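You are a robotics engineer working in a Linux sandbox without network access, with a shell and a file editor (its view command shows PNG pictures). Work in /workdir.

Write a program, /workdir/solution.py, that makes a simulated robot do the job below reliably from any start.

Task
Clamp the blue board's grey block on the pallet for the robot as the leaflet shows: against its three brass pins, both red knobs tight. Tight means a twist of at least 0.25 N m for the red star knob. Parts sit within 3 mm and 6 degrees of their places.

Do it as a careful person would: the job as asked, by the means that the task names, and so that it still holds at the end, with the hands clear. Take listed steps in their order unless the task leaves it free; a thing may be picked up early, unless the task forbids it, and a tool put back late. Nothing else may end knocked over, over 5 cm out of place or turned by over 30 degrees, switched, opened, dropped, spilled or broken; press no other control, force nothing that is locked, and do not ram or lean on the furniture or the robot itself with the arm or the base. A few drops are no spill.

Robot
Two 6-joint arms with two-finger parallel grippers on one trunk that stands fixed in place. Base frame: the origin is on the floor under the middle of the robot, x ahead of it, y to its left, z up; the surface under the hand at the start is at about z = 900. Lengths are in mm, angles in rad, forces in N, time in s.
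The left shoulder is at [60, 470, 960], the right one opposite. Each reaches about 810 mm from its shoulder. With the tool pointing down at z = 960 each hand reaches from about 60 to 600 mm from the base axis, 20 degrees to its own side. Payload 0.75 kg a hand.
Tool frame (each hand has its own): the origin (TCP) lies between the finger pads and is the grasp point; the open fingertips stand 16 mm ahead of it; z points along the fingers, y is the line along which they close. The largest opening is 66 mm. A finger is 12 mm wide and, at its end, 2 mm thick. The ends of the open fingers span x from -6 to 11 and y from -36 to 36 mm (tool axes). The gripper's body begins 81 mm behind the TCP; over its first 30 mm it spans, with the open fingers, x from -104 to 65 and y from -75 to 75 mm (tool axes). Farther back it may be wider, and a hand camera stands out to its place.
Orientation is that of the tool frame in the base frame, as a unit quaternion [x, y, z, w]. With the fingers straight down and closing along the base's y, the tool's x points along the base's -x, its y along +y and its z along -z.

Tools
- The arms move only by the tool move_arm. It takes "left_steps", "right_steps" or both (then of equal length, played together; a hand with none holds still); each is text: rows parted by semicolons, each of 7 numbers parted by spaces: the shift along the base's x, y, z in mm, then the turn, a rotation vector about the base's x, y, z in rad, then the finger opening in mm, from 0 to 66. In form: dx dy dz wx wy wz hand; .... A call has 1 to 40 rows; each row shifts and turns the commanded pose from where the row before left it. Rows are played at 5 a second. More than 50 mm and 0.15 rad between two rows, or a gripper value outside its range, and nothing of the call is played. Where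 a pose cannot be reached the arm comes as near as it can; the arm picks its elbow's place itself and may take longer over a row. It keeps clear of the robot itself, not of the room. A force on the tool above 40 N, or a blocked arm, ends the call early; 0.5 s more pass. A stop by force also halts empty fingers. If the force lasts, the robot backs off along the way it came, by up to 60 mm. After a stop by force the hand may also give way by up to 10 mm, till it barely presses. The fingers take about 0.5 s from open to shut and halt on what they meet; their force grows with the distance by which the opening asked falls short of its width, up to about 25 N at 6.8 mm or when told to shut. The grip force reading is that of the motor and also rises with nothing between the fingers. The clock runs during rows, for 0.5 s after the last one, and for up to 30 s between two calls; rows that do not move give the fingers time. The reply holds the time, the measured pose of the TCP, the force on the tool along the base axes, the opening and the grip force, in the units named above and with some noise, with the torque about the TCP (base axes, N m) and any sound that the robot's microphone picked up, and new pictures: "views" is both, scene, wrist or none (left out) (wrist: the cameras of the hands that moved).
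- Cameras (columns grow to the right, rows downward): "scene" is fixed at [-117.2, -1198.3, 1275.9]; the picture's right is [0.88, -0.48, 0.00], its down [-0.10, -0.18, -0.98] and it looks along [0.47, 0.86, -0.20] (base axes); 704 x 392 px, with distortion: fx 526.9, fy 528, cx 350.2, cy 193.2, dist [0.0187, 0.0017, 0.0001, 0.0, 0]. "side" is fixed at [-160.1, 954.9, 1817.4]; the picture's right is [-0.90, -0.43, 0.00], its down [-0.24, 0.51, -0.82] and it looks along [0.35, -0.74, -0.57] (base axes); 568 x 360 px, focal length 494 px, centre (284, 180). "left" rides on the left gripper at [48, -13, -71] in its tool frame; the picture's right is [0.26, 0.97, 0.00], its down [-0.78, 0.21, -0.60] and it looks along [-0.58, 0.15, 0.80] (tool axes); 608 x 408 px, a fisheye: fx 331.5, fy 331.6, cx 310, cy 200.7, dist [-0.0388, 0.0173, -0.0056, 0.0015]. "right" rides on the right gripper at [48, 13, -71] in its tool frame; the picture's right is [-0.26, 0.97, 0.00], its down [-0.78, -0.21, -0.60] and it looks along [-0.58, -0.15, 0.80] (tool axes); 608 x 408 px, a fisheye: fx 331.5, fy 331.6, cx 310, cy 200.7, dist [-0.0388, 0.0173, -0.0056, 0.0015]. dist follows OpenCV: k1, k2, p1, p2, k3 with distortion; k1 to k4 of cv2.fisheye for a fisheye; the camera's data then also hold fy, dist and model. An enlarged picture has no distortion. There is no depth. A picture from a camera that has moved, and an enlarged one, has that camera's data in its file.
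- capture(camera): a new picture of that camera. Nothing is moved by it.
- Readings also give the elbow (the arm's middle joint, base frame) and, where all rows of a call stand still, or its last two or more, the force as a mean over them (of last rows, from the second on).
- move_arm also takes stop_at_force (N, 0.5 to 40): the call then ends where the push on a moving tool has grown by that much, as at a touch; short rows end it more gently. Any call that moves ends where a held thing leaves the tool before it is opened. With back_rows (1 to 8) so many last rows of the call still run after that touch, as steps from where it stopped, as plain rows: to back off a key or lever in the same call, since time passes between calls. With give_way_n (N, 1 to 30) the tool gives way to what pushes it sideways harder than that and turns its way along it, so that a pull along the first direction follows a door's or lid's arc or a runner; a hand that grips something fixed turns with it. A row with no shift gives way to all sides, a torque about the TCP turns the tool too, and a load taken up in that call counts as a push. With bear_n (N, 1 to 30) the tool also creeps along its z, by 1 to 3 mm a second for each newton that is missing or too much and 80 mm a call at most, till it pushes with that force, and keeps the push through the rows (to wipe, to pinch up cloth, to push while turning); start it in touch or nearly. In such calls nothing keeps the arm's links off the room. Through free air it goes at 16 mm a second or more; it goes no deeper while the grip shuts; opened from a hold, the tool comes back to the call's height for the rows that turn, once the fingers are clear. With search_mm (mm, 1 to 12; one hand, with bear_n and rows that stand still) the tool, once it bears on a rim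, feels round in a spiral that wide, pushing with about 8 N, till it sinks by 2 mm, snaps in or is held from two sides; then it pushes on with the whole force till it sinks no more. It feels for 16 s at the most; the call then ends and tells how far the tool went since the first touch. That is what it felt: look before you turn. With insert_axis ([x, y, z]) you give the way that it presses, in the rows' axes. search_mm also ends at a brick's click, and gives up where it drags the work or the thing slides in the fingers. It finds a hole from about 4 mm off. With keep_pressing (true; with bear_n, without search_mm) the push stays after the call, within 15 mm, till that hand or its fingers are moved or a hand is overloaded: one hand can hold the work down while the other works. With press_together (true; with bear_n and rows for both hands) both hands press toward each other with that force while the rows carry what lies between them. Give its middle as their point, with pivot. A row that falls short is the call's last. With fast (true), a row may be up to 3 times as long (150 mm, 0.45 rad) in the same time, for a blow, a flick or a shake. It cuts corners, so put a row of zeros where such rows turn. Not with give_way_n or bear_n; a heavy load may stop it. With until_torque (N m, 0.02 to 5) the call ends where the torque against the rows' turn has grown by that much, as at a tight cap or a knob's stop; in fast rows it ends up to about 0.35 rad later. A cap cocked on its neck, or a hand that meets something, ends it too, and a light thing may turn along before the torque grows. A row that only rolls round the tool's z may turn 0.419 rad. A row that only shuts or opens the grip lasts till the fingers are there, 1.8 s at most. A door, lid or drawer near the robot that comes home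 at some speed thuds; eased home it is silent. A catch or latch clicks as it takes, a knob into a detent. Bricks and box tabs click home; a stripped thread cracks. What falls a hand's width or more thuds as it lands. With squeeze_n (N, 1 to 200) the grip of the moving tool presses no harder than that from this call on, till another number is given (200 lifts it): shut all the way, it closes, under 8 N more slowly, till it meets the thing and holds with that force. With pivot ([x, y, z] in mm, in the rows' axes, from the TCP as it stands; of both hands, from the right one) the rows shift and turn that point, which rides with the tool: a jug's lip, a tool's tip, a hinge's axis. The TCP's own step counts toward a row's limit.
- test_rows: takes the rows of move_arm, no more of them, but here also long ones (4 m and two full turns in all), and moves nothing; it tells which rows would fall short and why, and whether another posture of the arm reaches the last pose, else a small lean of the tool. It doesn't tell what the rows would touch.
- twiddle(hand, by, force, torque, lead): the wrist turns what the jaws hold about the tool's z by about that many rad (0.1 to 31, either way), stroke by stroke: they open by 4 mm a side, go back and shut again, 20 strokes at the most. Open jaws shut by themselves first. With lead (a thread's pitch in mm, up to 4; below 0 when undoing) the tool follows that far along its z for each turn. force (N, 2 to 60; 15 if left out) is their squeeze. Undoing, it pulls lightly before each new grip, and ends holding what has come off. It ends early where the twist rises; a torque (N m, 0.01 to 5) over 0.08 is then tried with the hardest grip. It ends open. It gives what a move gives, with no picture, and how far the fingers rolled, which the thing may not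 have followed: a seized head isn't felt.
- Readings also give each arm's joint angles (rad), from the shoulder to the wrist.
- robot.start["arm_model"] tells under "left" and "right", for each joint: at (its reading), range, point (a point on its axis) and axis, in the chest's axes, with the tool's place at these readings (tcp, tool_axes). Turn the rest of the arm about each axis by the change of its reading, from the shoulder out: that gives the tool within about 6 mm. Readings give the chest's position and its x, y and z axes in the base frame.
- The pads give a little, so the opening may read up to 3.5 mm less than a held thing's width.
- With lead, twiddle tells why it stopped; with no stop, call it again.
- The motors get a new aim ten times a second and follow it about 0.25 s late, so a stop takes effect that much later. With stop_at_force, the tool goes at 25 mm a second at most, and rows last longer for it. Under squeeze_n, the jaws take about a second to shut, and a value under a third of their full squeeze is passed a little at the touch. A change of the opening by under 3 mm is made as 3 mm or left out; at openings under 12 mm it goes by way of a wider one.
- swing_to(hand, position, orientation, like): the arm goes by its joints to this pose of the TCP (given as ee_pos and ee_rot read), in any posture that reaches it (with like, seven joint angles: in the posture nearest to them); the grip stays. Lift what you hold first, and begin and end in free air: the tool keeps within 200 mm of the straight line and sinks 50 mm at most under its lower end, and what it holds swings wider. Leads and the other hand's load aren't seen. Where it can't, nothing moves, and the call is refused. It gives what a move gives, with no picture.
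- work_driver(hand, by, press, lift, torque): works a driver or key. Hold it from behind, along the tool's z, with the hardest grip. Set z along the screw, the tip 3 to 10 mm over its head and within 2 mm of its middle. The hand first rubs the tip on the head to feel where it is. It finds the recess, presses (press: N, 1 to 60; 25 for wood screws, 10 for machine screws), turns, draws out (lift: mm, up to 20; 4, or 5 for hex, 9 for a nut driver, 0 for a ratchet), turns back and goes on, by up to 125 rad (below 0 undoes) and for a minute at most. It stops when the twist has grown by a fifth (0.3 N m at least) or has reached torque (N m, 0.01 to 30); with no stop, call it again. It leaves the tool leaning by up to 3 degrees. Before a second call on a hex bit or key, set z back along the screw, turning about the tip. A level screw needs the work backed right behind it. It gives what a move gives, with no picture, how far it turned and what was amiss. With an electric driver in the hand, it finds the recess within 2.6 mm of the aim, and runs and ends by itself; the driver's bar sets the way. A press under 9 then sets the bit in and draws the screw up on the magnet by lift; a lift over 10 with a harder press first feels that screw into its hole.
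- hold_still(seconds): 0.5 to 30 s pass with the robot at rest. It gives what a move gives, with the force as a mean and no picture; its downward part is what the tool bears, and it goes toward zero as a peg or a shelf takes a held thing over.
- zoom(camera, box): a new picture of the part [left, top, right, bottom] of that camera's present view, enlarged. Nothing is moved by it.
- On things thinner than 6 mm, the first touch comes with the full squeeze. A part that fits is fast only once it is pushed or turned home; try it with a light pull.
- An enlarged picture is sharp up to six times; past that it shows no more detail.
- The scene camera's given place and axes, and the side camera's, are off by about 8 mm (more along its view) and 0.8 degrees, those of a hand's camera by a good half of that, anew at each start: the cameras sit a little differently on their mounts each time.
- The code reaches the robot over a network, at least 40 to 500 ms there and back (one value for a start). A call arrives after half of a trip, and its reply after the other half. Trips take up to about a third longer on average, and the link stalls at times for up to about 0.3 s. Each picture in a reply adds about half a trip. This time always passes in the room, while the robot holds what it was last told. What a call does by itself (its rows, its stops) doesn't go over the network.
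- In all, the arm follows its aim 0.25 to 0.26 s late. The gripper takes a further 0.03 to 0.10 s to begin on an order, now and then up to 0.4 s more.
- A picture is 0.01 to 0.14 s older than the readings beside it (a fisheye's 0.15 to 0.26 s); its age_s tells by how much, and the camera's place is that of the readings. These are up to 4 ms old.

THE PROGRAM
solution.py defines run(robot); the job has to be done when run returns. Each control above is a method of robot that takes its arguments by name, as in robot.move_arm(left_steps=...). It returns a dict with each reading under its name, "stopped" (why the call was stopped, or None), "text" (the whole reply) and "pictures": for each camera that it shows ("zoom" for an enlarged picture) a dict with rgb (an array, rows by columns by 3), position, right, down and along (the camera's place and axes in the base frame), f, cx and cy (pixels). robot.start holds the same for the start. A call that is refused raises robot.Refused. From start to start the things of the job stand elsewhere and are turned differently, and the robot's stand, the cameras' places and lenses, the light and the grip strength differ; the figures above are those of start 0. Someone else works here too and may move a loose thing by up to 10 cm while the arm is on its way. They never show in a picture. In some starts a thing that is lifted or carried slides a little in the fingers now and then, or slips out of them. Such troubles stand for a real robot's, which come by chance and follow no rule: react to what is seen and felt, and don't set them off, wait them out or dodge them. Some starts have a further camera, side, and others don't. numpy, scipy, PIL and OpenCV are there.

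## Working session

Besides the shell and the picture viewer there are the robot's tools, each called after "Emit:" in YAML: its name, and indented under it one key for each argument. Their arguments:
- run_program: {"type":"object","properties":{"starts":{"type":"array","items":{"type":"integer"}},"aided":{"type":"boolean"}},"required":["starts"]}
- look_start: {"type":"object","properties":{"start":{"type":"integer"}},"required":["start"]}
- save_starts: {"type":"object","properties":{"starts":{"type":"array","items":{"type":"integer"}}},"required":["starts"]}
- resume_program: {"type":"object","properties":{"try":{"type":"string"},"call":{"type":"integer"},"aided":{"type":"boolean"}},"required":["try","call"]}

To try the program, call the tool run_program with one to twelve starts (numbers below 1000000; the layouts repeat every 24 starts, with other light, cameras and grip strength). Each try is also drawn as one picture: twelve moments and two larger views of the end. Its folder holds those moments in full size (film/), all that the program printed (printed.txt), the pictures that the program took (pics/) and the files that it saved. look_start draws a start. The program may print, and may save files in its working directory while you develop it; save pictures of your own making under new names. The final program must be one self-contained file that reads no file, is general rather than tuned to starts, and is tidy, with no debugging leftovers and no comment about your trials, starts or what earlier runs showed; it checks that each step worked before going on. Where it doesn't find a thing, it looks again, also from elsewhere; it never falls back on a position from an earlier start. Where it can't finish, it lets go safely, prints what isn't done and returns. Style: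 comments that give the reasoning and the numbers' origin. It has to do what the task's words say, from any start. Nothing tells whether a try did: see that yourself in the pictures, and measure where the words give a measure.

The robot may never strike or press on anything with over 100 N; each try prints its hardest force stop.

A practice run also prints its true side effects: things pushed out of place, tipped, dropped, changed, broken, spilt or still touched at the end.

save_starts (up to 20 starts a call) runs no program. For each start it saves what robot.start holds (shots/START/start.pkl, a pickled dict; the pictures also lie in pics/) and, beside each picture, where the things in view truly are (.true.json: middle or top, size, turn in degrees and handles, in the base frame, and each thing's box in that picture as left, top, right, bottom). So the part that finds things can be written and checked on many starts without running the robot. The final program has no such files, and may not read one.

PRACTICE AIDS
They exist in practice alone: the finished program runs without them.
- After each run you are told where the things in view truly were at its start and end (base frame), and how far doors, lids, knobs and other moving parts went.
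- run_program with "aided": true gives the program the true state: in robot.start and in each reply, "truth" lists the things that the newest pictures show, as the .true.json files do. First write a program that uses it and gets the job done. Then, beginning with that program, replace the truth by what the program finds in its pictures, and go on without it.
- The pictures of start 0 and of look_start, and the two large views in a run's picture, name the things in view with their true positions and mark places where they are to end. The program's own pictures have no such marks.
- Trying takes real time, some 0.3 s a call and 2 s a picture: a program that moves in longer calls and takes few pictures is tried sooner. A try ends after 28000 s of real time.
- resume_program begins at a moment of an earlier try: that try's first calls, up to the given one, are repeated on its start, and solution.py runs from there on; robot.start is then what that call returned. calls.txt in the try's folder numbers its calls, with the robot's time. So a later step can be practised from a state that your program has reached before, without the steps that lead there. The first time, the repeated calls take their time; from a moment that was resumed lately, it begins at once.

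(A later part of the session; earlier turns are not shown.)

```bash
cd /workdir && wc -l src/*.py && cat build.py ed.py && cat src/70_job.py
```

```text
   86 src/10_geometry.py
  133 src/20_shapes.py
  152 src/25_things.py
  165 src/30_vision.py
   43 src/35_terrain.py
  136 src/37_search.py
  386 src/40_arm.py
  348 src/50_scene.py
  136 src/60_plan.py
  340 src/70_job.py
 1925 total
import sys,glob
final='final' in sys.argv
s=''
for f in sorted(glob.glob('/workdir/src/*.py')):
    s+=open(f).read().rstrip('\n')+'\n\n\n'
s=s.rstrip('\n')+'\n'
if final: s=''.join(l for l in s.splitlines(True) if not l.rstrip().endswith('#DBG'))
else:
    s+='\n\n'+open('/workdir/dev/trace.py').read()
    open('/workdir/lib.py','w').write(s)
    for a in sys.argv[1:]: s+='\n\n'+open(a).read()
open('/workdir/solution.py','w').write(s)
def sub(path,*pairs):
    path='/workdir/src/'+[f for f in __import__('os').listdir('/workdir/src') if f.startswith(str(path))][0]
    s=open(path).read()
    for a,b in zip(pairs[::2],pairs[1::2]):
        if isinstance(a,tuple):
            i=s.index(a[0]);j=s.index(a[1],i) if a[1] else len(s);assert s.count(a[0])==1,a
            s=s[:i]+b+s[j:]
        else:
            assert s.count(a)==1,(s.count(a),a)
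            s=s.replace(a,b)
    open(path,'w').write(s)
# ---------------------------------------------------------------- the job

PITCH = 1.5  # of the M10 studs


class Job(Scene):
    """The steps of the leaflet. Each is checked, and what has gone wrong is planned anew."""

    failures = 0  # tries in a row that brought no part to its place

    def holds(self, arm, since):
        """Make sure that the fingers still have their load; the pads give up to 3.5 mm."""
        part = arm.load
        if part and not -6 < arm.width - part.width < 3:
            arm.load = None
            self.lose(part, "is not in the fingers", np.linspace(since[:3, 3], arm.tool[:3, 3], 8))

    def check_load(self, arm):
        """See in a close-up how the load sits in the fingers; tell how far it has slid."""
        part, tool = arm.load, arm.tool
        self.holds(arm, tool)
        local = apply(inv(arm.camera(arm.posture)) @ tool @ part.held, part.kind.corners)
        tangents = local[:, :2] / local[:, 2:]
        half = min(np.ptp(tangents, axis=0).max() / 2 + 0.15, 0.75)
        view = self.view(arm, (tangents.min(0) + tangents.max(0)) / 2, half)
        # It can slide along the pads and turn between them: a little, or else farther.
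        doubts = [spread([slide, 0.5, slide, 0.015, twist, 0.015], tool[:3, :3])
                  for slide, twist in ((2, 0.05), (5, 0.2))]
        fit = nearby_fit(part.kind, tool @ part.held, *doubts, [view], self.things())
        say("   load", view.number, part.kind.name, fit.seen, fit.merit, gap(part.held, inv(tool) @ fit.T) * [1, 1, 1, 57, 57, 57])  #DBG
        keep("fit", n=view.number, cam=view.T, tool=tool, kind=part.kind.name, T=fit.T, T0=tool @ part.held, load=True)  #DBG
        before = apply(part.held, part.kind.corners)
        if fit.merit > 0.25:
            part.held = inv(tool) @ fit.T
        return norm(apply(part.held, part.kind.corners) - before, axis=1).max()

    def hover(self, arm, part, grip):
        """Bring the open hand over a part, and see that it and those round it are as they were."""
        cleared = []
        while True:
            view = self.go(arm, arm.solve(part.T @ grip))
            doubted = [part] * (not self.refit(part, [view])) + self.doubted(view)
            doubted = [other for other in doubted if other not in cleared]
            if not doubted:
                return
            self.confirm(doubted[0])
            cleared.append(doubted[0])

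    def pick(self, move):
        arm, part = move.arm, move.part
        self.hover(arm, part, move.grip)
        arm.fingers(move.opening)
        arm.reach(part.T @ move.grip)
        arm.fingers(0)
        say("   shut", arm.width, arm.push, arm.reply[arm.name + "_grasp_force"])  #DBG
        # The pads centre the part and square it up; along them it stays as it was met.
        aside = gap(inv(move.grip), inv(arm.tool) @ part.T)
        arm.load, part.held, part.width = part, nudge(inv(move.grip), aside * [1, 0, 1, 0, 1, 0]), move.width
        self.holds(arm, part.T)
        risen = arm.rise(part.kind.entry + 15)
        say("   lifted", arm.width, gap(part.T, arm.tool @ part.held)[:3], arm.push)  #DBG
        self.holds(arm, part.T)
        if risen < 8:
            raise Setback(f"the {part.kind.name} does not come up")

    def descend(self, arm, seat, foot, entry):
        """Lower the load till it stalls; return the height left.

        The hand then goes slack, with the lag that it had in free air, which is returned too.
        """
        lag, free = arm.lag, arm.push
        height = due = gap(seat, arm.tool @ foot)[2]
        # In free air, friction may hold the hand back by 10 mm. The last 2.5 mm the load may drop.
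        while height > 0.5 and height - due < (14 if height > 2.5 else 4) and arm.push < free + 9:
            # Once it has entered, the hole steers it, and the hand only keeps it upright.
            due = min(due + 0.5, height) - 3
            height = arm.sink(seat, foot, 3, 0.6 * np.repeat([height > entry - 2, 1], 3))[2]
            self.holds(arm, seat)
        arm.bear(foot, -arm.load.kind.weight * EZ, lag)
        say("      eased", gap(seat, arm.tool @ foot) * [1, 1, 1, 57, 57, 57], arm.push, arm.force)  #DBG
        return height, lag

    def lower(self, arm, place, T):
        """Seat the load at T; tell whether it is seated."""
        part, kind, entry = arm.load, arm.load.kind, place.entry
        special = kind if place.goal is not None else None
        if special is KNOB:
            T, entry = shift(z=entry) @ T, 0
        seat = shift(z=apply(T, kind.corners)[:, 2].min() - T[2, 3]) @ T
        foot = part.held @ inv(T) @ seat
        if special is BLOCK:
            # Down past the pins with 2.5 mm to spare, then lightly against them.
            for height in 32, 8:
                arm.reach(shift(-2.5, -2.5, height) @ seat, foot, 1, 3)
            seat = shift(0.7, 0.7) @ seat
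            for _ in range(2):
                arm.sink(seat, foot, 0)
            return abs(self.descend(arm, seat, foot, -np.inf)[0]) < 3.5
        # A hole takes what comes within 2 mm of its middle. After a miss, try beside it.
        for aside in (0, 0), (1, -1), (-1, 1):
            arm.reach(shift(*aside, entry + 4.5) @ seat, foot, 0.8, 2)
            height, lag = self.descend(arm, shift(*aside) @ seat, foot, entry)
            # A peg that is half in slides home when it is let go.
            if -3.5 < height < max(3.5, kind.round * entry / 2) and norm(gap(seat, arm.tool @ foot)[:2]) < 5:
                say("   put", part.kind.name, gap(seat, arm.tool @ foot) * [1, 1, 1, 57, 57, 57])  #DBG
                return special is not KNOB or self.start_thread(arm, seat[:3, 3], foot, lag)
            say("      PECK", gap(seat, arm.tool @ foot)[:3])  #DBG
            arm.rise(max(entry + 6 - height, 5))
        return False

    @staticmethod
    def swing(arm, axis, angle, begin=None, **options):
        """Turn the hand about an upright axis, rising or sinking as the thread does; return the turn."""
        angles = np.linspace(0, angle, int(abs(angle) / 0.05) + 2)
        screw = shift(*axis[:2], PITCH * angles / (2 * np.pi)) @ turn(EZ, angles) @ shift(*-axis[:2])
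        begin = arm.tool if begin is None else begin
        arm.follow(arm.solve(screw @ begin), **options)
        return angle / 2 + wrap(yaw_of((arm.tool @ inv(begin))[:, 0]) - angle / 2)

    def start_thread(self, arm, axis, foot, lag):
        """Turn the knob while it bears on its stud, and try with a light pull whether it has caught."""
        arm.bear(foot, -4 * EZ, lag)
        self.swing(arm, axis, -FIRST_TURN, pace=18, rest=1)
        level = arm.tool[2, 3]
        arm.bear(foot, 7 * EZ, lag)
        say("      pull", arm.tool[2, 3] - level, arm.push, arm.force)  #DBG
        caught = arm.tool[2, 3] < level + 3
        arm.bear(foot, np.zeros(3), lag)
        return caught

    def release(self, arm, T, opening):
        """Let the load go at T, draw back and see that it is there."""
        part, arm.load = arm.load, None
        part.T, part.held = T, None
        arm.fingers(opening)
        if not self.refit(part, [self.go(arm, arm.posture)]):
            self.confirm(part)

    def put(self, arm, places):
        """Put the load down at one of the places, or else at a rest."""
        part, kind = arm.load, arm.load.kind
        for attempt in range(8):
            self.check_load(arm)
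            terrain = self.terrain()
            choice = (attempt < 4 and landing(arm, places, terrain)
                      or landing(arm, rests(self, kind, terrain), terrain))
            if not choice:
                raise Setback(f"the {kind.name} sits too badly in the fingers")
            (place, T, opening), since = choice, arm.tool
            over = arm.tool_at(arm.raised(arm.solve(T @ inv(part.held)), 36 if kind is BLOCK else place.entry + 20))
            try:
                self.go(arm, arm.solve(over), 0)
                self.holds(arm, since)
                if arm.tool[2, 3] > over[2, 3] + 20:
                    arm.reach(over, sideways=3, vertical=6)
                    self.look(arm)
                if self.check_load(arm) > 2.5:
                    continue
                if self.lower(arm, place, T):
                    break
            except Blocked as trouble:
                print(f"Setback: {trouble}.")
                say("SETBACK", trouble)  #DBG
            self.holds(arm, since)
            arm.rise(place.entry + 10)
        else:
            raise Setback(f"the {kind.name} does not go into its place")
        if kind is KNOB and place.goal is not None:
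            T = shift(*T[:3, 3] + place.entry * EZ) @ turn(EZ, yaw_of((arm.tool @ part.held)[:, 0]))
        self.release(arm, T, opening)

    def tighten(self, arm, axis, room):
        """Turn on in small steps, by room at most; return the turn and whether the knob is tight.

        The twist grows by 0.025 N m a degree, and leaning fingers slip round the knob at about 0.5.
        Friction adds up to 0.25 to the reading, so that has to average 0.45 over ten degrees.
        """
        turned, twists = 0, [0, 0, 0]
        for _ in range(int(min(room, 40 * DEG) / (2.5 * DEG))):
            turned += self.swing(arm, axis, -2.5 * DEG, rest=1)
            twists.append(arm.torque[2])
            say("      tighten", turned / DEG, arm.width, arm.force, arm.torque)  #DBG
            if np.mean(twists[-4:]) > 0.45 or min(twists[-2:]) > 0.6:
                return turned, True
        return turned, False

    def follow_pallet(self, knob):
        """A knob cannot leave its stud: if it is seen beside it, turning it has slid the pallet."""
        slid = shift(*knob.T[:2, 3] - STUDS[knob.goal])
        self.calibration.state, knob.T = self.calibration.centred_on(slid, self.arms), inv(slid) @ knob.T

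    def screw_down(self, knob):
        """Turn a knob clockwise, stroke by stroke, till it is tight on its strap."""
        arm, grip, high, low = widest_swing(self, knob)
        axis, yaw = KNOB.goals[knob.goal][:3, 3], None
        say("SCREW", arm.name, np.arccos(-grip[2, 2]) / DEG, high / DEG, low / DEG)  #DBG
        # The thread is six turns long; the strokes are enough for twelve.
        for _ in range(int(24 * np.pi / max(high - low - 30 * DEG, 30 * DEG))):
            # The pads lie flat on a lobe, or across two, every 30 degrees.
            lobe = yaw_of(knob.T[:, 0])
            start = high - (high - lobe + 5 * DEG) % (30 * DEG) + 5 * DEG
            if yaw is None:
                self.hover(arm, knob, turn(EZ, start - lobe) @ grip)
            else:
                self.swing(arm, axis, start - yaw, shift(*knob.T[:3, 3]) @ turn(EZ, yaw) @ grip, pace=35, rest=2)
                if arm.stopped or not self.refit(knob, [self.look(arm)]):
                    raise Setback("the hand has lost the knob")
            self.follow_pallet(knob)
            arm.reach(shift(*knob.T[:3, 3]) @ turn(EZ, start) @ grip, np.eye(4), 1.5, 2.5)
            arm.fingers(0)
            if abs(arm.width - KNOB.widths[0]) > 7:
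                raise Setback("the hand has lost the knob")
            yaw = start + self.swing(arm, axis, low - start, pace=25, until_torque=0.3)
            say("   stroke", (yaw - start) / DEG, knob.T[2, 3], arm.width, arm.force, arm.torque, arm.stopped)  #DBG
            tight = False
            if arm.stopped or arm.torque[2] > 0.3:
                turned, tight = self.tighten(arm, axis, yaw - low)
                yaw += turned
            knob.T = knob.T @ turn(EZ, yaw - start)
            knob.T[2, 3] = max(knob.T[2, 3] + PITCH * (yaw - start) / (2 * np.pi), axis[2])
            arm.fingers(62)
            self.calibration.unsettle(PALLET, self.arms, 2 if tight else 0.3)
            if tight:
                arm.rise(40)
                self.confirm(knob)
                self.follow_pallet(knob)
                if knob.T[2, 3] > axis[2] + 3:
                    raise Setback("a knob is stiff before it bears on its strap")
                knob.tight = True
                return
        raise Setback("a knob does not get tight")

    def note_goals(self):
        """Mark the parts that are at a goal, with half a millimetre and a degree in hand."""
        for part in self.parts:
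            # A part in a hole, on a stud or under a clamp is surer of its place than any view is.
            leeway, part.goal = 1 if part.goal is None else 2.5, None
            limits = 2.5 * np.array([leeway if part.kind is BLOCK else 3] * 2 + [leeway])
            for number, goal in enumerate(part.kind.goals if part.kind in KINDS else []):
                off = part.T[:3, 3] - goal[:3, 3]
                if part.kind is KNOB:  # anywhere along its thread
                    off[2] -= np.clip(off[2], 0, KNOB.entry)
                axes = [2] if part.kind.round or part.kind is KNOB else [0, 2]
                askew = norm((goal @ part.kind.twins - part.T)[:, :3, axes], axis=1).max(1).min()
                if norm(off / limits) < 1 and askew < 5 * DEG * leeway:
                    part.goal = number

    def carry(self, move, places=()):
        say("MOVE", move.part.kind.name, move.arm.name, np.arccos(-(move.part.T @ move.grip)[2, 2].clip(-1, 1)) / DEG, move.opening, move.part.T[:3, 3].round(), move.place.T[:3, 3].round())  #DBG
        self.pick(move)
        self.put(move.arm, [place for place in places if place.goal == move.place.goal] or [move.place])

    def advance(self, kind):
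        """Bring a part of this kind one move nearer to a free goal."""
        own = [part for part in self.parts if part.kind is kind]
        spins = turn(EZ, np.arange(0, 60 if kind is KNOB else 1, 15) * DEG)
        wishes = [[Place(T @ spin, kind.entry, number) for spin in spins]
                  for number, T in enumerate(kind.goals) if all(part.goal != number for part in own)]
        offers = [plan(self, part, wishes, max(self.failures - 2, 0)) for part in own if part.goal is None]
        # Share out the goals as cheaply as may be; easy parts go first and so make room for the others.
        moves = min(([offer[n] for n, offer in enumerate(order)] for order in permutations(offers)),
                    key=lambda moves: sum(min(move.cost, 1000) * 0.9 ** n for n, move in enumerate(moves)))
        for move in moves:
            if np.isfinite(move.cost):
                return self.carry(move, sum(wishes, []))
        raise Setback(f"no {kind.name} lies so that it can be gripped")

    def assemble(self):
        """Do whatever comes next in the leaflet, till nothing is left."""
        undone = None
        while self.failures < 12:
            self.find_lost()
            self.note_goals()
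            self.failures = 0 if undone not in (None, self.undone()) else self.failures + 1
            undone = self.undone()
            keep("state", state=self.calibration.state, cov=self.calibration.cov, parts=[(p.kind.name, p.T, p.held, p.goal, p.tight) for p in self.parts])  #DBG
            slack = [p for p in self.parts if p.kind is KNOB and p.goal is not None and not p.tight]
            left = [kind for kind in KINDS if any(p.kind is kind and p.goal is None for p in self.parts)]
            if slack:
                self.screw_down(slack[0])
            elif left:
                self.advance(left[0])
            else:
                return self.inspect()

    def inspect(self):
        """Look the finished pallet over from three sides."""
        parts, views = [part for part in self.parts if part.kind in KINDS], []
        points = np.vstack([apply(part.T, part.kind.points[::9]) for part in parts])
        for _ in range(3):
            views.append(self.look_at(points, 220, views))
        for part in parts:
            if not self.refit(part, views):
                self.confirm(part)
        self.note_goals()
        if self.undone():
            raise Setback("a part is out of place")

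    def undone(self):
        """What is not done, in words."""
        self.note_goals()
        counts = [(kind, sum(p.kind is kind and p.goal is not None and (p.tight or kind is not KNOB)
                             for p in self.parts)) for kind in KINDS]
        return ", ".join(f"{len(kind.goals) - done} x {kind.name}" for kind, done in counts
                         if done < len(kind.goals))

    def let_go(self):
        """Set down what is held, on whatever is under it, and draw the hand back."""
        for arm in self.out:
            with suppress(Setback):
                self.holds(arm, arm.tool)
                if arm.load:
                    self.descend(arm, shift(z=BENCH - arm.tool[2, 3]) @ arm.tool, np.eye(4), np.inf)
            with suppress(Setback):
                if arm.load:
                    self.release(arm, arm.tool @ arm.load.held, min(arm.load.width + 8, 66))
                else:
                    arm.fingers(max(arm.opening, min(arm.width + 10, 66)))
                    arm.rise(30)


def run(robot):
    job = Job(robot)
    for _ in range(25):
        try:
            if not job.surveyed:
                job.take_stock()
            job.assemble()
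            break
        except (Setback, robot.Refused) as trouble:
            print(f"Setback: {trouble}.")
            say("SETBACK", trouble)  #DBG
            job.let_go()
            # When nothing works several times running, the picture of the bench may be wrong.
            job.failures += 1
            job.surveyed &= job.failures not in (7, 8)
    for arm in job.arms:
        with suppress(Setback):
            job.park(arm)
    print(f"Not done: {job.undone()}." if job.undone() else "The block is clamped.")
```

```bash
cd /workdir && cat src/50_scene.py src/60_plan.py
```

```text
# ---------------------------------------------------------------- what the robot knows

class Part:
    def __init__(self, kind, T):
        self.kind, self.T = kind, T
        self.held = None  # its pose in the tool frame, while a hand holds it
        self.width = None  # between the fingers that hold it
        self.goal = None  # its place on the pallet, once it is seen to be there
        self.tight = False  # for a knob


class Scene:
    """The arms, the things found so far, and the ways to look at them."""

    def __init__(self, robot):
        self.calibration = Calibration()
        self.arms = [Arm(robot, name, self.calibration) for name in ("left", "right")]
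        self.out = list(self.arms)  # the arms that are not parked
        self.random = np.random.default_rng(0)
        self.fixtures, self.parts, self.clutter = {}, [], []
        self.surveyed = False
        self.misfits = {}  # for each fixture: the views in a row that it did not fit
        self.last_seen = {}  # for a kind of which a part is lost: points where it was

    def missing(self, kind):
        return len(kind.goals if kind in KINDS else [kind]) - sum(p.kind is kind for p in self.parts)

    def things(self, *without):
        """The shapes and poses of all that was found and is not in a hand."""
        return ([(shape, place(None)) for shape, place in self.fixtures.items() if shape not in without]
                + [(p.kind, p.T) for p in self.parts if p.held is None and p not in without])

    def terrain(self, *without):
        """What the hands keep clear of. A part that stands on its peg falls at a touch, so it gets 6 mm more."""
        unseen = [(UNSEEN, np.eye(4))] * (not self.surveyed or any(map(self.missing, KINDS)))
        berths = [(kind, shift(*aside) @ T) for kind, T in self.things(*without)
                  if abs(T[2, 2]) > 0.95 and min(norm((self.holes(kind) - T)[:, :3, 3], axis=1), default=0) > 7
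                  for aside in circle(6, 4, n=6)]
        return Terrain(self.things(*without) + self.clutter + unseen + berths)

    def park(self, arm):
        if arm in self.out:
            beside = shift(*arm.shoulder + [230, 0, 200]) @ turn(EY, np.pi)
            arm.travel(arm.joints(beside), arm.opening, self.terrain())
            self.out.remove(arm)

    def go(self, arm, posture, opening=66):
        """Go to a posture, or over it, and look. Only one arm at a time is over the work."""
        for other in self.arms:
            if other is not arm:
                self.park(other)
        self.out = [arm]
        arm.travel(posture, opening, self.terrain())
        return self.look(arm)

    def viewpoint(self, arm, points, near, earlier=(), without=()):
        """The posture whose picture adds most to the earlier views of the points, and how much."""
        a, b, c, d = self.random.random((4, 4000))
        cameras = (pose(p=self.random.choice(points, len(a))) @ turn(EZ, 2 * np.pi * a)
                   @ turn(EY, np.sqrt(b)) @ shift(z=near * (0.9 + 1.3 * c ** 2))
                   @ turn(EY, np.pi) @ turn(EZ, 2 * np.pi * d) @ turn(EX, -0.2))
        tools = cameras @ inv(self.calibration.errors(arm)[2])
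        q = arm.solve(tools)
        picks = np.flatnonzero((arm.slack(q) > 0) & (tools[:, 2, 2] < -0.6))[:300]
        picks = picks[self.terrain().headroom(tools[picks], arm.outline(66), arm.STRAY)[0] > arm.SAG]
        if not len(picks):
            return None, 0
        cameras, q = cameras[picks], q[picks]
        terrain = Terrain(self.things(*without))
        worth = sight(cameras, points, near, terrain, arm.blind)
        rays = unit(cameras[:, None, :3, 3] - points)
        for view in earlier:
            # A second view is worth half, and only if it comes from 30 degrees away.
            apart = norm(rays - unit(view.T[:3, 3] - points), axis=2)
            had = sight(view.T[None], points, near, terrain, view.arm.blind)
            worth *= 1 - had * (1 - np.minimum(apart, 0.5))
        worth = worth.mean(1)
        best = np.argmax(worth * (1 - 0.06 * np.abs(q - arm.posture).max(1)))
        return q[best], worth[best]

    def view(self, arm, *window):
        view = View(arm.picture(*window), np.eye(4))
        view.arm, view.posture, view.fingers = arm, arm.posture, hand_shape(arm.width, True)
        view.number = TRACE["n"] = TRACE["n"] + 1  #DBG
        keep("view", arm=arm.name, q=arm.posture, width=arm.width, pic=view.picture, n=view.number)  #DBG
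        return self.placed(view)

    def placed(self, view):
        """The view, with its camera where the calibration now puts it."""
        view.T = view.arm.camera(view.posture)
        view.hand = [(view.fingers, view.arm.tool_at(view.posture))]
        return view

    def look(self, arm):
        """Take a wide picture, and learn from it where its camera truly is."""
        view = self.view(arm)
        self.calibration.loosen(arm, 0.001)
        for shape, place in self.fixtures.items():
            others = self.things(shape) + arm.carried()
            if self.shows(view, shape, place(None), others):
                self.misfits[shape] += 1
                settled = self.calibration.cov
                for slide in 0, 4, 20:
                    self.calibration.unsettle(shape, self.arms, slide)
                    if self.register(view, shape, place, others):
                        self.misfits[shape] = 0
                        break
                    self.calibration.cov = settled
                # One view may be spoilt by a shadow or a glare; three running are not.
                if self.misfits[shape] == 3:
                    self.surveyed = False
                    raise Setback(f"the {shape.name} is not where it was")
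        keep("look", n=view.number, T=view.T, tool=arm.tool, state=self.calibration.state, cov=self.calibration.cov, parts=[(p.kind.name, p.T if p.held is None else arm.tool @ p.held) for p in self.parts])  #DBG
        return view

    def look_at(self, points, near, earlier=(), without=(), arms=None):
        """Look at points from a new side, with the arm that sees them best."""
        offers = [(*self.viewpoint(arm, points, near, earlier, without), arm)
                  for arm in arms or self.arms]
        posture, _, arm = max(offers, key=lambda offer: offer[1] * (4 + (offer[2] in self.out)))
        if posture is None:
            raise Setback("no place to look from")
        return self.go(arm, posture)

    @staticmethod
    def shows(view, shape, T, others=()):
        """Whether a fixture can be fitted. From afar the view is so flat that wrong fits look good too."""
        return norm(T[:3, 3] - view.T[:3, 3]) < 520 and len(view.edges(shape, T, others)) >= 70

    def register(self, view, shape, place, others, least=50):
        """Fit a fixture, and correct the calibration by the fit."""
        def relation(state):
            return inv(view.arm.camera(view.posture, state)) @ place(state)

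        if not self.shows(view, shape, place(None), others):
            return False
        T, _, prior = self.calibration.expect(relation)
        # The encoders' steps of 1.5 mrad blur each single view.
        prior = prior + spread([0.3] * 3 + [0.001] * 3)
        own = view.from_camera(others)
        vague = np.trace(prior[:3, :3]) > 16
        fit = (best_fit(shape, T, prior, [own], (), 9, (70, 50, 30, 16, 9, 5, 3)) if vague
               else Fit(shape, T, prior, [own], (), (9, 5, 3)))
        good = fit.seen >= least and fit.support > 0.4 + vague * 20 / fit.seen
        say("   reg", view.number, shape.name, vague, fit.seen, fit.support, gap(inv(T), inv(fit.T)) * [1, 1, 1, 57, 57, 57])  #DBG
        if good:
            self.calibration.learn(relation, fit.T, prior, fit.cov)
            self.placed(view)
        return good

    def register_fingers(self, arm, views):
        """Learn the camera's seat from the open fingers, seen against all those backgrounds."""
        def relation(state):
            return inv(self.calibration.errors(arm, state)[2])

        T, _, prior = self.calibration.expect(relation)
        own = [view.from_camera() for view in views]
        for view in own:
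            view.hand = []
        fit = best_fit(views[0].fingers, T, prior, own, (), 30, (24, 14, 9, 5, 3))
        say("fingers", arm.name, fit.seen, fit.support, gap(T, fit.T) * [1, 1, 1, 57, 57, 57], np.diag(prior)[:3] ** 0.5)  #DBG
        if fit.support < 0.5:
            raise Setback(f"the {arm.name} camera does not show its fingers")
        self.calibration.learn(relation, fit.T, prior, fit.cov)

    def spot_fixtures(self, view):
        """Try yellow stripes for the pallet, then blue patches for the board.

        Returns points on those that did not fit, which are worth a better look.
        """
        calibration, hints = self.calibration, []
        across = turn(EZ, -np.pi / 2)
        if PALLET not in self.fixtures:
            for T, length, width in list(view.patches(YELLOW, 0.25, 0)):
                if 60 < length < 330 and width < 40:
                    T, before = T @ across @ shift(55), calibration.state.copy()
                    calibration.state = calibration.centred_on(T, self.arms)
                    if self.register(self.placed(view), PALLET, lambda _: np.eye(4), self.things(), 250):
                        self.fixtures[PALLET] = lambda _: np.eye(4)
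                        self.clutter = [(BEHIND, np.eye(4))]
                        return self.spot_fixtures(view)
                    calibration.state = before
                    self.placed(view)
                    hints.append(apply(T, PALLET.marks[1][:, :3]))
        elif BOARD not in self.fixtures:
            for T, length, width in list(view.patches(BLUE, 0.2, BOARD_TOP)):
                if 60 < width and length < 450:
                    T = T @ across
                    calibration.state[:3] = *T[:2, 3], yaw_of(T[:, 0])
                    if length > 250 and self.register(view, BOARD, calibration.board, (), 200):
                        self.fixtures[BOARD] = calibration.board
                        break
                    hints.append(apply(T, BOARD.marks[0][::4, :3]))
        return hints

    def find_fixtures(self):
        self.calibration.reset()
        self.misfits = {PALLET: 0, BOARD: 0}
        self.fixtures, self.clutter = {}, [(UNSEEN, shift(1040, 0, 200))]
        self.parts = [part for part in self.parts if part.goal is not None]  # these go with the pallet
        bench = np.mgrid[350:620:30, -400:401:30, 900:901].reshape(3, -1).T
        views, hints = [], []
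        for _ in range(16):
            hinted = bool(hints)
            points = hints.pop(0) if hinted else apply(self.calibration.errors(self.arms[0])[0], bench)
            views.append(self.look_at(points + 25 * EZ, 300, () if hinted else [*map(self.placed, views)]))
            known = len(self.fixtures)
            fresh = self.spot_fixtures(views[-1])
            if BOARD in self.fixtures:
                return
            if not hinted or len(self.fixtures) > known:
                hints = fresh
        raise Setback("the pallet and the board were not found")

    def ground(self, border, step):
        """A grid of points over the fixtures and a border round them. The bench ends just before the board."""
        front = apply(self.calibration.board(), SLAB.corners)[:, 0].min() - 60
        grid = np.mgrid[int(front):300:step, -800:801:step, 5:6].reshape(3, -1).T.astype(float)
        return grid[np.any([shape.distance(apply(inv(place(None)), grid)) < border
                            for shape, place in self.fixtures.items()], 0)
                    & (BEHIND.distance(grid) > 0)]

    def survey(self):
        """Find the fixtures, and calibrate both arms on views that cover them; return the views."""
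        self.find_fixtures()
        views = []
        for arm in sorted(self.arms, key=lambda arm: arm not in self.out):
            own = []
            for _ in range(5):
                own.append(self.look_at(self.ground(55, 25), 230, views + own, arms=[arm]))
            self.register_fingers(arm, own)
            views += own
        keep("survey", n=[v.number for v in views], state=self.calibration.state, cov=self.calibration.cov)  #DBG
        for shape, place in self.fixtures.items():
            fit = Fit(shape, place(None), spread([0.5] * 3 + [0.002] * 3),
                      [*map(self.placed, views)], self.things(shape), (3,))
            say("SURVEY", shape.name, fit.seen, fit.merit)  #DBG
            if fit.merit < 0.28:
                raise Setback(f"the views of the {shape.name} do not agree")
        return views

    def refit(self, part, views):
        """Fit a resting part near where it should be; tell whether it is there."""
        kind, doubt = part.kind, resting_doubt(part.kind, part.T)
        wider = doubt + spread([4, 4, 0, 0, 0, 0.08])
        fit = nearby_fit(kind, part.T, doubt, wider, views, self.things(part))
        say("   refit", [v.number for v in views], kind.name, fit.seen, fit.merit, gap(part.T, fit.T) * [1, 1, 1, 57, 57, 57])  #DBG
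        keep("fit", n=views[-1].number, cam=views[-1].T, tool=views[-1].hand[0][1], kind=kind.name, T=fit.T, T0=part.T)  #DBG
        if fit.merit > 0.33:
            part.T = fit.T
        return fit.merit > 0.33

    def lose(self, part, reason, places):
        self.parts.remove(part)
        self.last_seen[part.kind] = np.atleast_2d(places)
        raise Setback(f"a {part.kind.name} {reason}")

    def confirm(self, part):
        """Look at a part from two sides; if it is not there, it is lost."""
        views = []
        for _ in range(2):
            views.append(self.look_at(apply(part.T, part.kind.points[::3]), 170, views, [part]))
        if not self.refit(part, views):
            self.lose(part, "is not where it was", part.T[:3, 3])

    def doubted(self, view):
        """The parts that a view should show plainly but does not."""
        doubted = []
        for part in self.parts:
            if part.held is None and part.kind in KINDS and norm(part.T[:3, 3] - view.T[:3, 3]) < 350:
                fit = Fit(part.kind, part.T, resting_doubt(part.kind, part.T), [view], self.things(part), (6, 4, 3))
                whole = len(part.kind.edges(apply(inv(part.T), view.T[:3, 3])))
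                if fit.seen > 0.6 * whole and fit.support < 0.22:
                    say("   DOUBT", view.number, part.kind.name, part.T[:3, 3], fit.seen, fit.support)  #DBG
                    doubted.append(part)
        return doubted

    def holes(self, kind):
        """The poses of a pin or a pillar in the holes of the board and of the pallet."""
        if kind not in (PIN, PILLAR):
            return np.zeros((0, 4, 4))
        mouths = [self.calibration.board() @ shift(*hole) for hole in BOARD_HOLES]
        mouths += [shift(*hole) for hole in PIN_HOLES + PILLAR_HOLES]
        return mouths @ shift(z=kind.foot - kind.entry)

    def search(self, kind, spots, views):
        """Take in the missing things of a kind that the views show; return a doubtful fit, if any."""
        def vacant(fit):
            core = apply(fit.T, 0.6 * kind.points)
            return (all(p.kind.distance(apply(inv(p.T), core)).min() > 0 for p in self.parts)
                    and all(shape.distance(apply(inv(T), core)).mean() > 0 for shape, T in self.things()))

        def sure(fit):
            """True fits come to 0.45 and more; chance ones to under 0.3, if seen in two views."""
            return fit.merit > 0.38 and fit.seen > 1.2 * len(kind.edges(apply(inv(fit.T), views[-1].T[:3, 3])))

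        seats = [*self.holes(kind), *shift(z=5) @ self.holes(kind)] or (kind.goals if kind in KINDS else [])
        if kind is KNOB:
            seats = [T @ shift(z=z) @ turn(EZ, np.arange(0, 60, 15) * DEG) for T in seats for z in (1, 4, 7)]
        while before := self.missing(kind):
            fits = candidates(kind, spots, views, self.things(), seats)
            say("search", kind.name, len(spots), len(views), *[f"{f.merit:.2f}@{f.T[:3, 3].round()}" for f in fits[:4]])  #DBG
            for fit in fits:
                if self.missing(kind) and sure(fit) and vacant(fit):
                    self.parts.append(Part(kind, fit.T))
            if self.missing(kind) == before:
                return next((fit for fit in fits if fit.merit > 0.22 and vacant(fit)), None)
        return None

    def seek(self, kind, spots, views, rounds):
        """Search those spots, with further views of them and of what is doubtful while a part is missing."""
        doubtful = self.search(kind, spots, views) if views else None
        for _ in range(rounds):
            if not self.missing(kind):
                return
            targets = [(self.random.choice(spots, 200), 220)] * 3
            if doubtful:
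                targets[:1] = [(apply(doubtful.T, kind.points[::3]), 180)] * 2
            for points, near in targets:
                views.append(self.look_at(points, near, views))
            doubtful = self.search(kind, spots, views)

    def take_stock(self):
        """Find the parts on and round the board: the plainest first, since each explains edges away."""
        views, spots = self.survey(), self.ground(150, 4)
        off = BOARD.distance(apply(inv(self.calibration.board()), spots))
        for kind in KNOB, STRAP, BLOCK:
            self.search(kind, spots[off < 20], views)
        for thing in HANDLE, TIN:
            self.search(thing, spots[off > 20][::3], views)
        for kind in KNOB, STRAP, BLOCK, PIN, PILLAR:
            self.search(kind, spots[off < 125], views)
        self.surveyed = True
        for kind in filter(self.missing, KINDS[::-1]):
            self.seek(kind, spots, views, 2)

    def find_lost(self):
        """Look for missing parts: first round where they were last, then all over."""
        for kind in filter(self.missing, KINDS):
            spots, views = self.ground(190, 4), []
            if kind in self.last_seen:
                off = norm(spots[:, None, :2] - self.last_seen.pop(kind)[:, :2], axis=2).min(1)
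                self.seek(kind, spots[off < off.min() + 120], views, 2)
            self.seek(kind, spots, views, 4)
            if self.missing(kind):
                raise Setback(f"a {kind.name} is nowhere to be seen")


# ---------------------------------------------------------------- choosing grips

# A place to put a part. entry: how far it sinks there after the first touch.
# goal: which of its kind's goals that is, or None for a rest on the way.
Place = namedtuple("Place", "T entry goal cost", defaults=[0])
# grip: the tool's pose in the part's frame. cost: of the whole way that this move begins.
Move = namedtuple("Move", "cost part arm grip width opening place")
MOVE_COST = 3.0  # one more pick and place is as bad as leaning the hand by 55 degrees at both ends
FIRST_TURN = 45 * DEG  # a knob is turned this far onto its thread before it is let go


def rate_poses(arm, kind, tools, widths, terrain, lift, margin):
    """The cost of each tool pose (inf if it is impossible) and the opening that fits there.

    Plans are made with a margin, so that they still hold when the grip comes out a little off.
    """
    costs, openings, strain = np.full(len(tools), np.inf), np.zeros(len(tools)), np.zeros(len(tools))
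    lean, roll = np.arccos(np.clip(-tools[:, 2, 2], -1, 1)), np.abs(tools[:, 2, 1])
    # The hand comes straight down, so its fingers have to close about level.
    level = np.flatnonzero((lean < (84 - 6 * margin) * DEG) & (roll < 0.55))
    q = arm.solve(tools[level])
    bends = np.array([q[:, 2], arm.solve(shift(z=lift) @ tools[level])[:, 2], q[:, 4] + 0.3])
    # With a nearly straight elbow or wrist the arm moves jerkily; far out it is too weak for the block.
    strain[level] = (12 * (np.maximum(0.8 - bends, 0) ** 2).sum(0)
                     + 24 * np.maximum(arm.moment(q, kind.weight) - 11.4, 0) ** 2)
    for width in np.unique(widths):
        picks = level[(arm.slack(q) > 0.06 * margin) & (widths[level] == width)]
        for spare, cost in ((12, 0), (6, 0.8)):
            opening = min(width + spare, 66)
            points = hand_points(width, opening)
            tight, near, wide = terrain.headroom(tools[picks], points, 1 + margin, 5, 10) < 1.5 * margin - 1
            cost = np.where(tight, np.inf, cost + 1.5 * near + 0.4 * wide)
            better = cost < costs[picks]
            costs[picks[better]], openings[picks[better]] = cost[better], opening
            picks = picks[near]
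    return costs + (lean / (45 * DEG)) ** 2 + 6 * roll + strain, openings


def rate_place(arm, kind, place, grips, widths, terrain, margin=1):
    """The cost and the opening for each grip of a part at a place."""
    turns = np.linspace(0, -FIRST_TURN, 3 if kind is KNOB and place.goal is not None else 1)
    rated = np.array([rate_poses(arm, kind, T @ grips, widths, terrain, place.entry + 8, margin)
                      for T in place.T @ turn(EZ, turns)])
    return rated[:, 0].max(0) + place.cost, rated[:, 1].min(0)


class Station:
    """A place of a part, with the cheapest twin of each grip for each arm."""

    def __init__(self, arms, kind, place, terrain):
        grips, widths = (kind.twins[:, None] @ kind.grips).reshape(-1, 4, 4), np.tile(kind.widths, len(kind.twins))
        rated = np.array([rate_place(arm, kind, place, grips, widths, terrain) for arm in arms])
        costs, self.openings = rated.swapaxes(0, 1).reshape(2, len(arms), len(kind.twins), -1)
        self.place, self.costs, self.twins = place, costs.min(1), costs.argmin(1)


def rests(scene, kind, terrain):
    """Free places to put a part down for a new grip or for the other arm."""
    places = [Place(T, kind.entry, None) for T in scene.holes(kind) if terrain.height(T[:3, 3], 12) < 1]
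    board = scene.calibration.board()
    # On the board, or on the bench before the pallet, no nearer its edge than the board lies.
    front = apply(board, SLAB.corners)[:, 0].min()
    x, y, yaw = np.random.default_rng(0).uniform(-1, 1, (3, 600))
    for side in kind.sides:
        height = -apply(side, kind.corners)[:, 2].min()
        for T, half in ((board, (70, 125)), (shift(front + 45, 0, BENCH), (5, 125))):
            poses = T @ shift(x * half[0], y * half[1], height) @ turn(EZ, np.pi * yaw) @ side
            under = apply(poses, kind.points)
            flat = (terrain.height(under) > T[2, 3] - 1) & (terrain.height(under, 10) < T[2, 3] + 1)
            # What can roll is laid so that it would roll along the bench, not off it.
            safe = flat.all(1) & ((np.abs(poses[:, 1, 2]) < 0.7) | (kind is BLOCK))
            places += [Place(spot, 0, None, 1.5 * (side is TOPPLED)) for spot in poses[safe][:25]]
    return places


def plan(scene, part, wishes, variety=0):
    """For each list of places, the first move on the part's cheapest way to one; its cost may be inf.

    variety scatters the grips' costs, so that a way that has failed is not tried for ever.
    """
    kind, terrain = part.kind, scene.terrain(part)
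    grip_costs = kind.grip_costs + variety * scene.random.random((2, len(kind.grips)))
    start = Station(scene.arms, kind, Place(part.T, kind.entry * kind.round, None), terrain)
    ends = [[Station(scene.arms, kind, place, terrain) for place in wish] for wish in wishes]
    stations = sum(ends, [start])

    def cheapest(ends):
        costs = np.array([station.costs for station in stations])
        legs = np.array([(own + costs + grip_costs).min((1, 2)) for own in costs]) + MOVE_COST
        to_go = np.array([0 if station in ends else np.inf for station in stations])
        for _ in range(3):
            to_go = np.minimum(to_go, (legs + to_go).min(1))
        end = stations[np.argmin(legs[0] + to_go)]
        arm, grip = np.unravel_index(np.argmin(start.costs + end.costs + grip_costs), start.costs.shape)
        twin = start.twins[arm, grip]
        return Move((legs[0] + to_go).min(), part, scene.arms[arm], kind.twins[twin] @ kind.grips[grip],
                    kind.widths[grip], start.openings[arm, twin, grip], end.place)

    # Rests are rated only where a way over one of them could be the cheaper.
    moves, spare = [*map(cheapest, ends)], rests(scene, kind, terrain)
    for cost in sorted({place.cost for place in spare}):
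        if any(move.cost > 2 * (MOVE_COST + cost) + start.costs.min() + min(end.costs.min() for end in own)
               for move, own in zip(moves, ends)):
            stations += [Station(scene.arms, kind, place, terrain) for place in spare if place.cost == cost]
            moves = [*map(cheapest, ends)]
    say("plan", kind.name, part.T[:3, 3].round(), len(stations), *[f"{m.cost:.1f}{m.arm.name[0]}>{m.place.T[:3, 3].round()}" for m in moves])  #DBG
    return moves


def landing(arm, places, terrain):
    """For the load as it sits in the hand: the best of the places, its pose there and the opening."""
    part, offers = arm.load, []
    grips = part.kind.twins @ inv(part.held)
    for place in places:
        costs, openings = rate_place(arm, part.kind, place, grips, np.full(len(grips), part.width), terrain, 0)
        # Of poses that are about as good, the one that the wrist is nearest to.
        costs += 0.1 * np.abs(arm.solve(place.T @ grips) - arm.posture).max(1)
        offers += zip(costs, [place] * len(costs), place.T @ part.kind.twins, openings)
    cost, *best = min(offers, key=lambda offer: offer[0], default=[np.inf])
    return best if np.isfinite(cost) else None


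def widest_swing(scene, knob):
    """The arm and the grip that turn a knob farthest at a stroke, and the yaws it runs between."""
    terrain, yaws, offers = scene.terrain(knob), np.arange(72) * 5 * DEG, []
    for arm in scene.arms:
        for grip in KNOB.grips[(KNOB.grip_costs == 0) & (KNOB.grips[:, 2, 2] < -0.2)]:
            tools = KNOB.goals[knob.goal] @ turn(EZ, yaws) @ grip
            free = ((arm.slack(arm.solve(shift(z=KNOB.entry) @ tools)) > 0.12)
                    & (terrain.headroom(tools, hand_points(62), 8)[0] > 4))
            ends = np.flatnonzero(~np.tile(free, 2))
            run = np.diff(ends).argmax()
            low, high = (ends[run] + 1) * 5 * DEG, (ends[run + 1] - 1) * 5 * DEG
            # A leaning hand swings the whole arm about, so it has to earn that.
            offers.append((high - low - 0.8 * np.arccos(-grip[2, 2]), arm, grip, high, low))
    return max(offers, key=lambda offer: offer[0])[1:]
```

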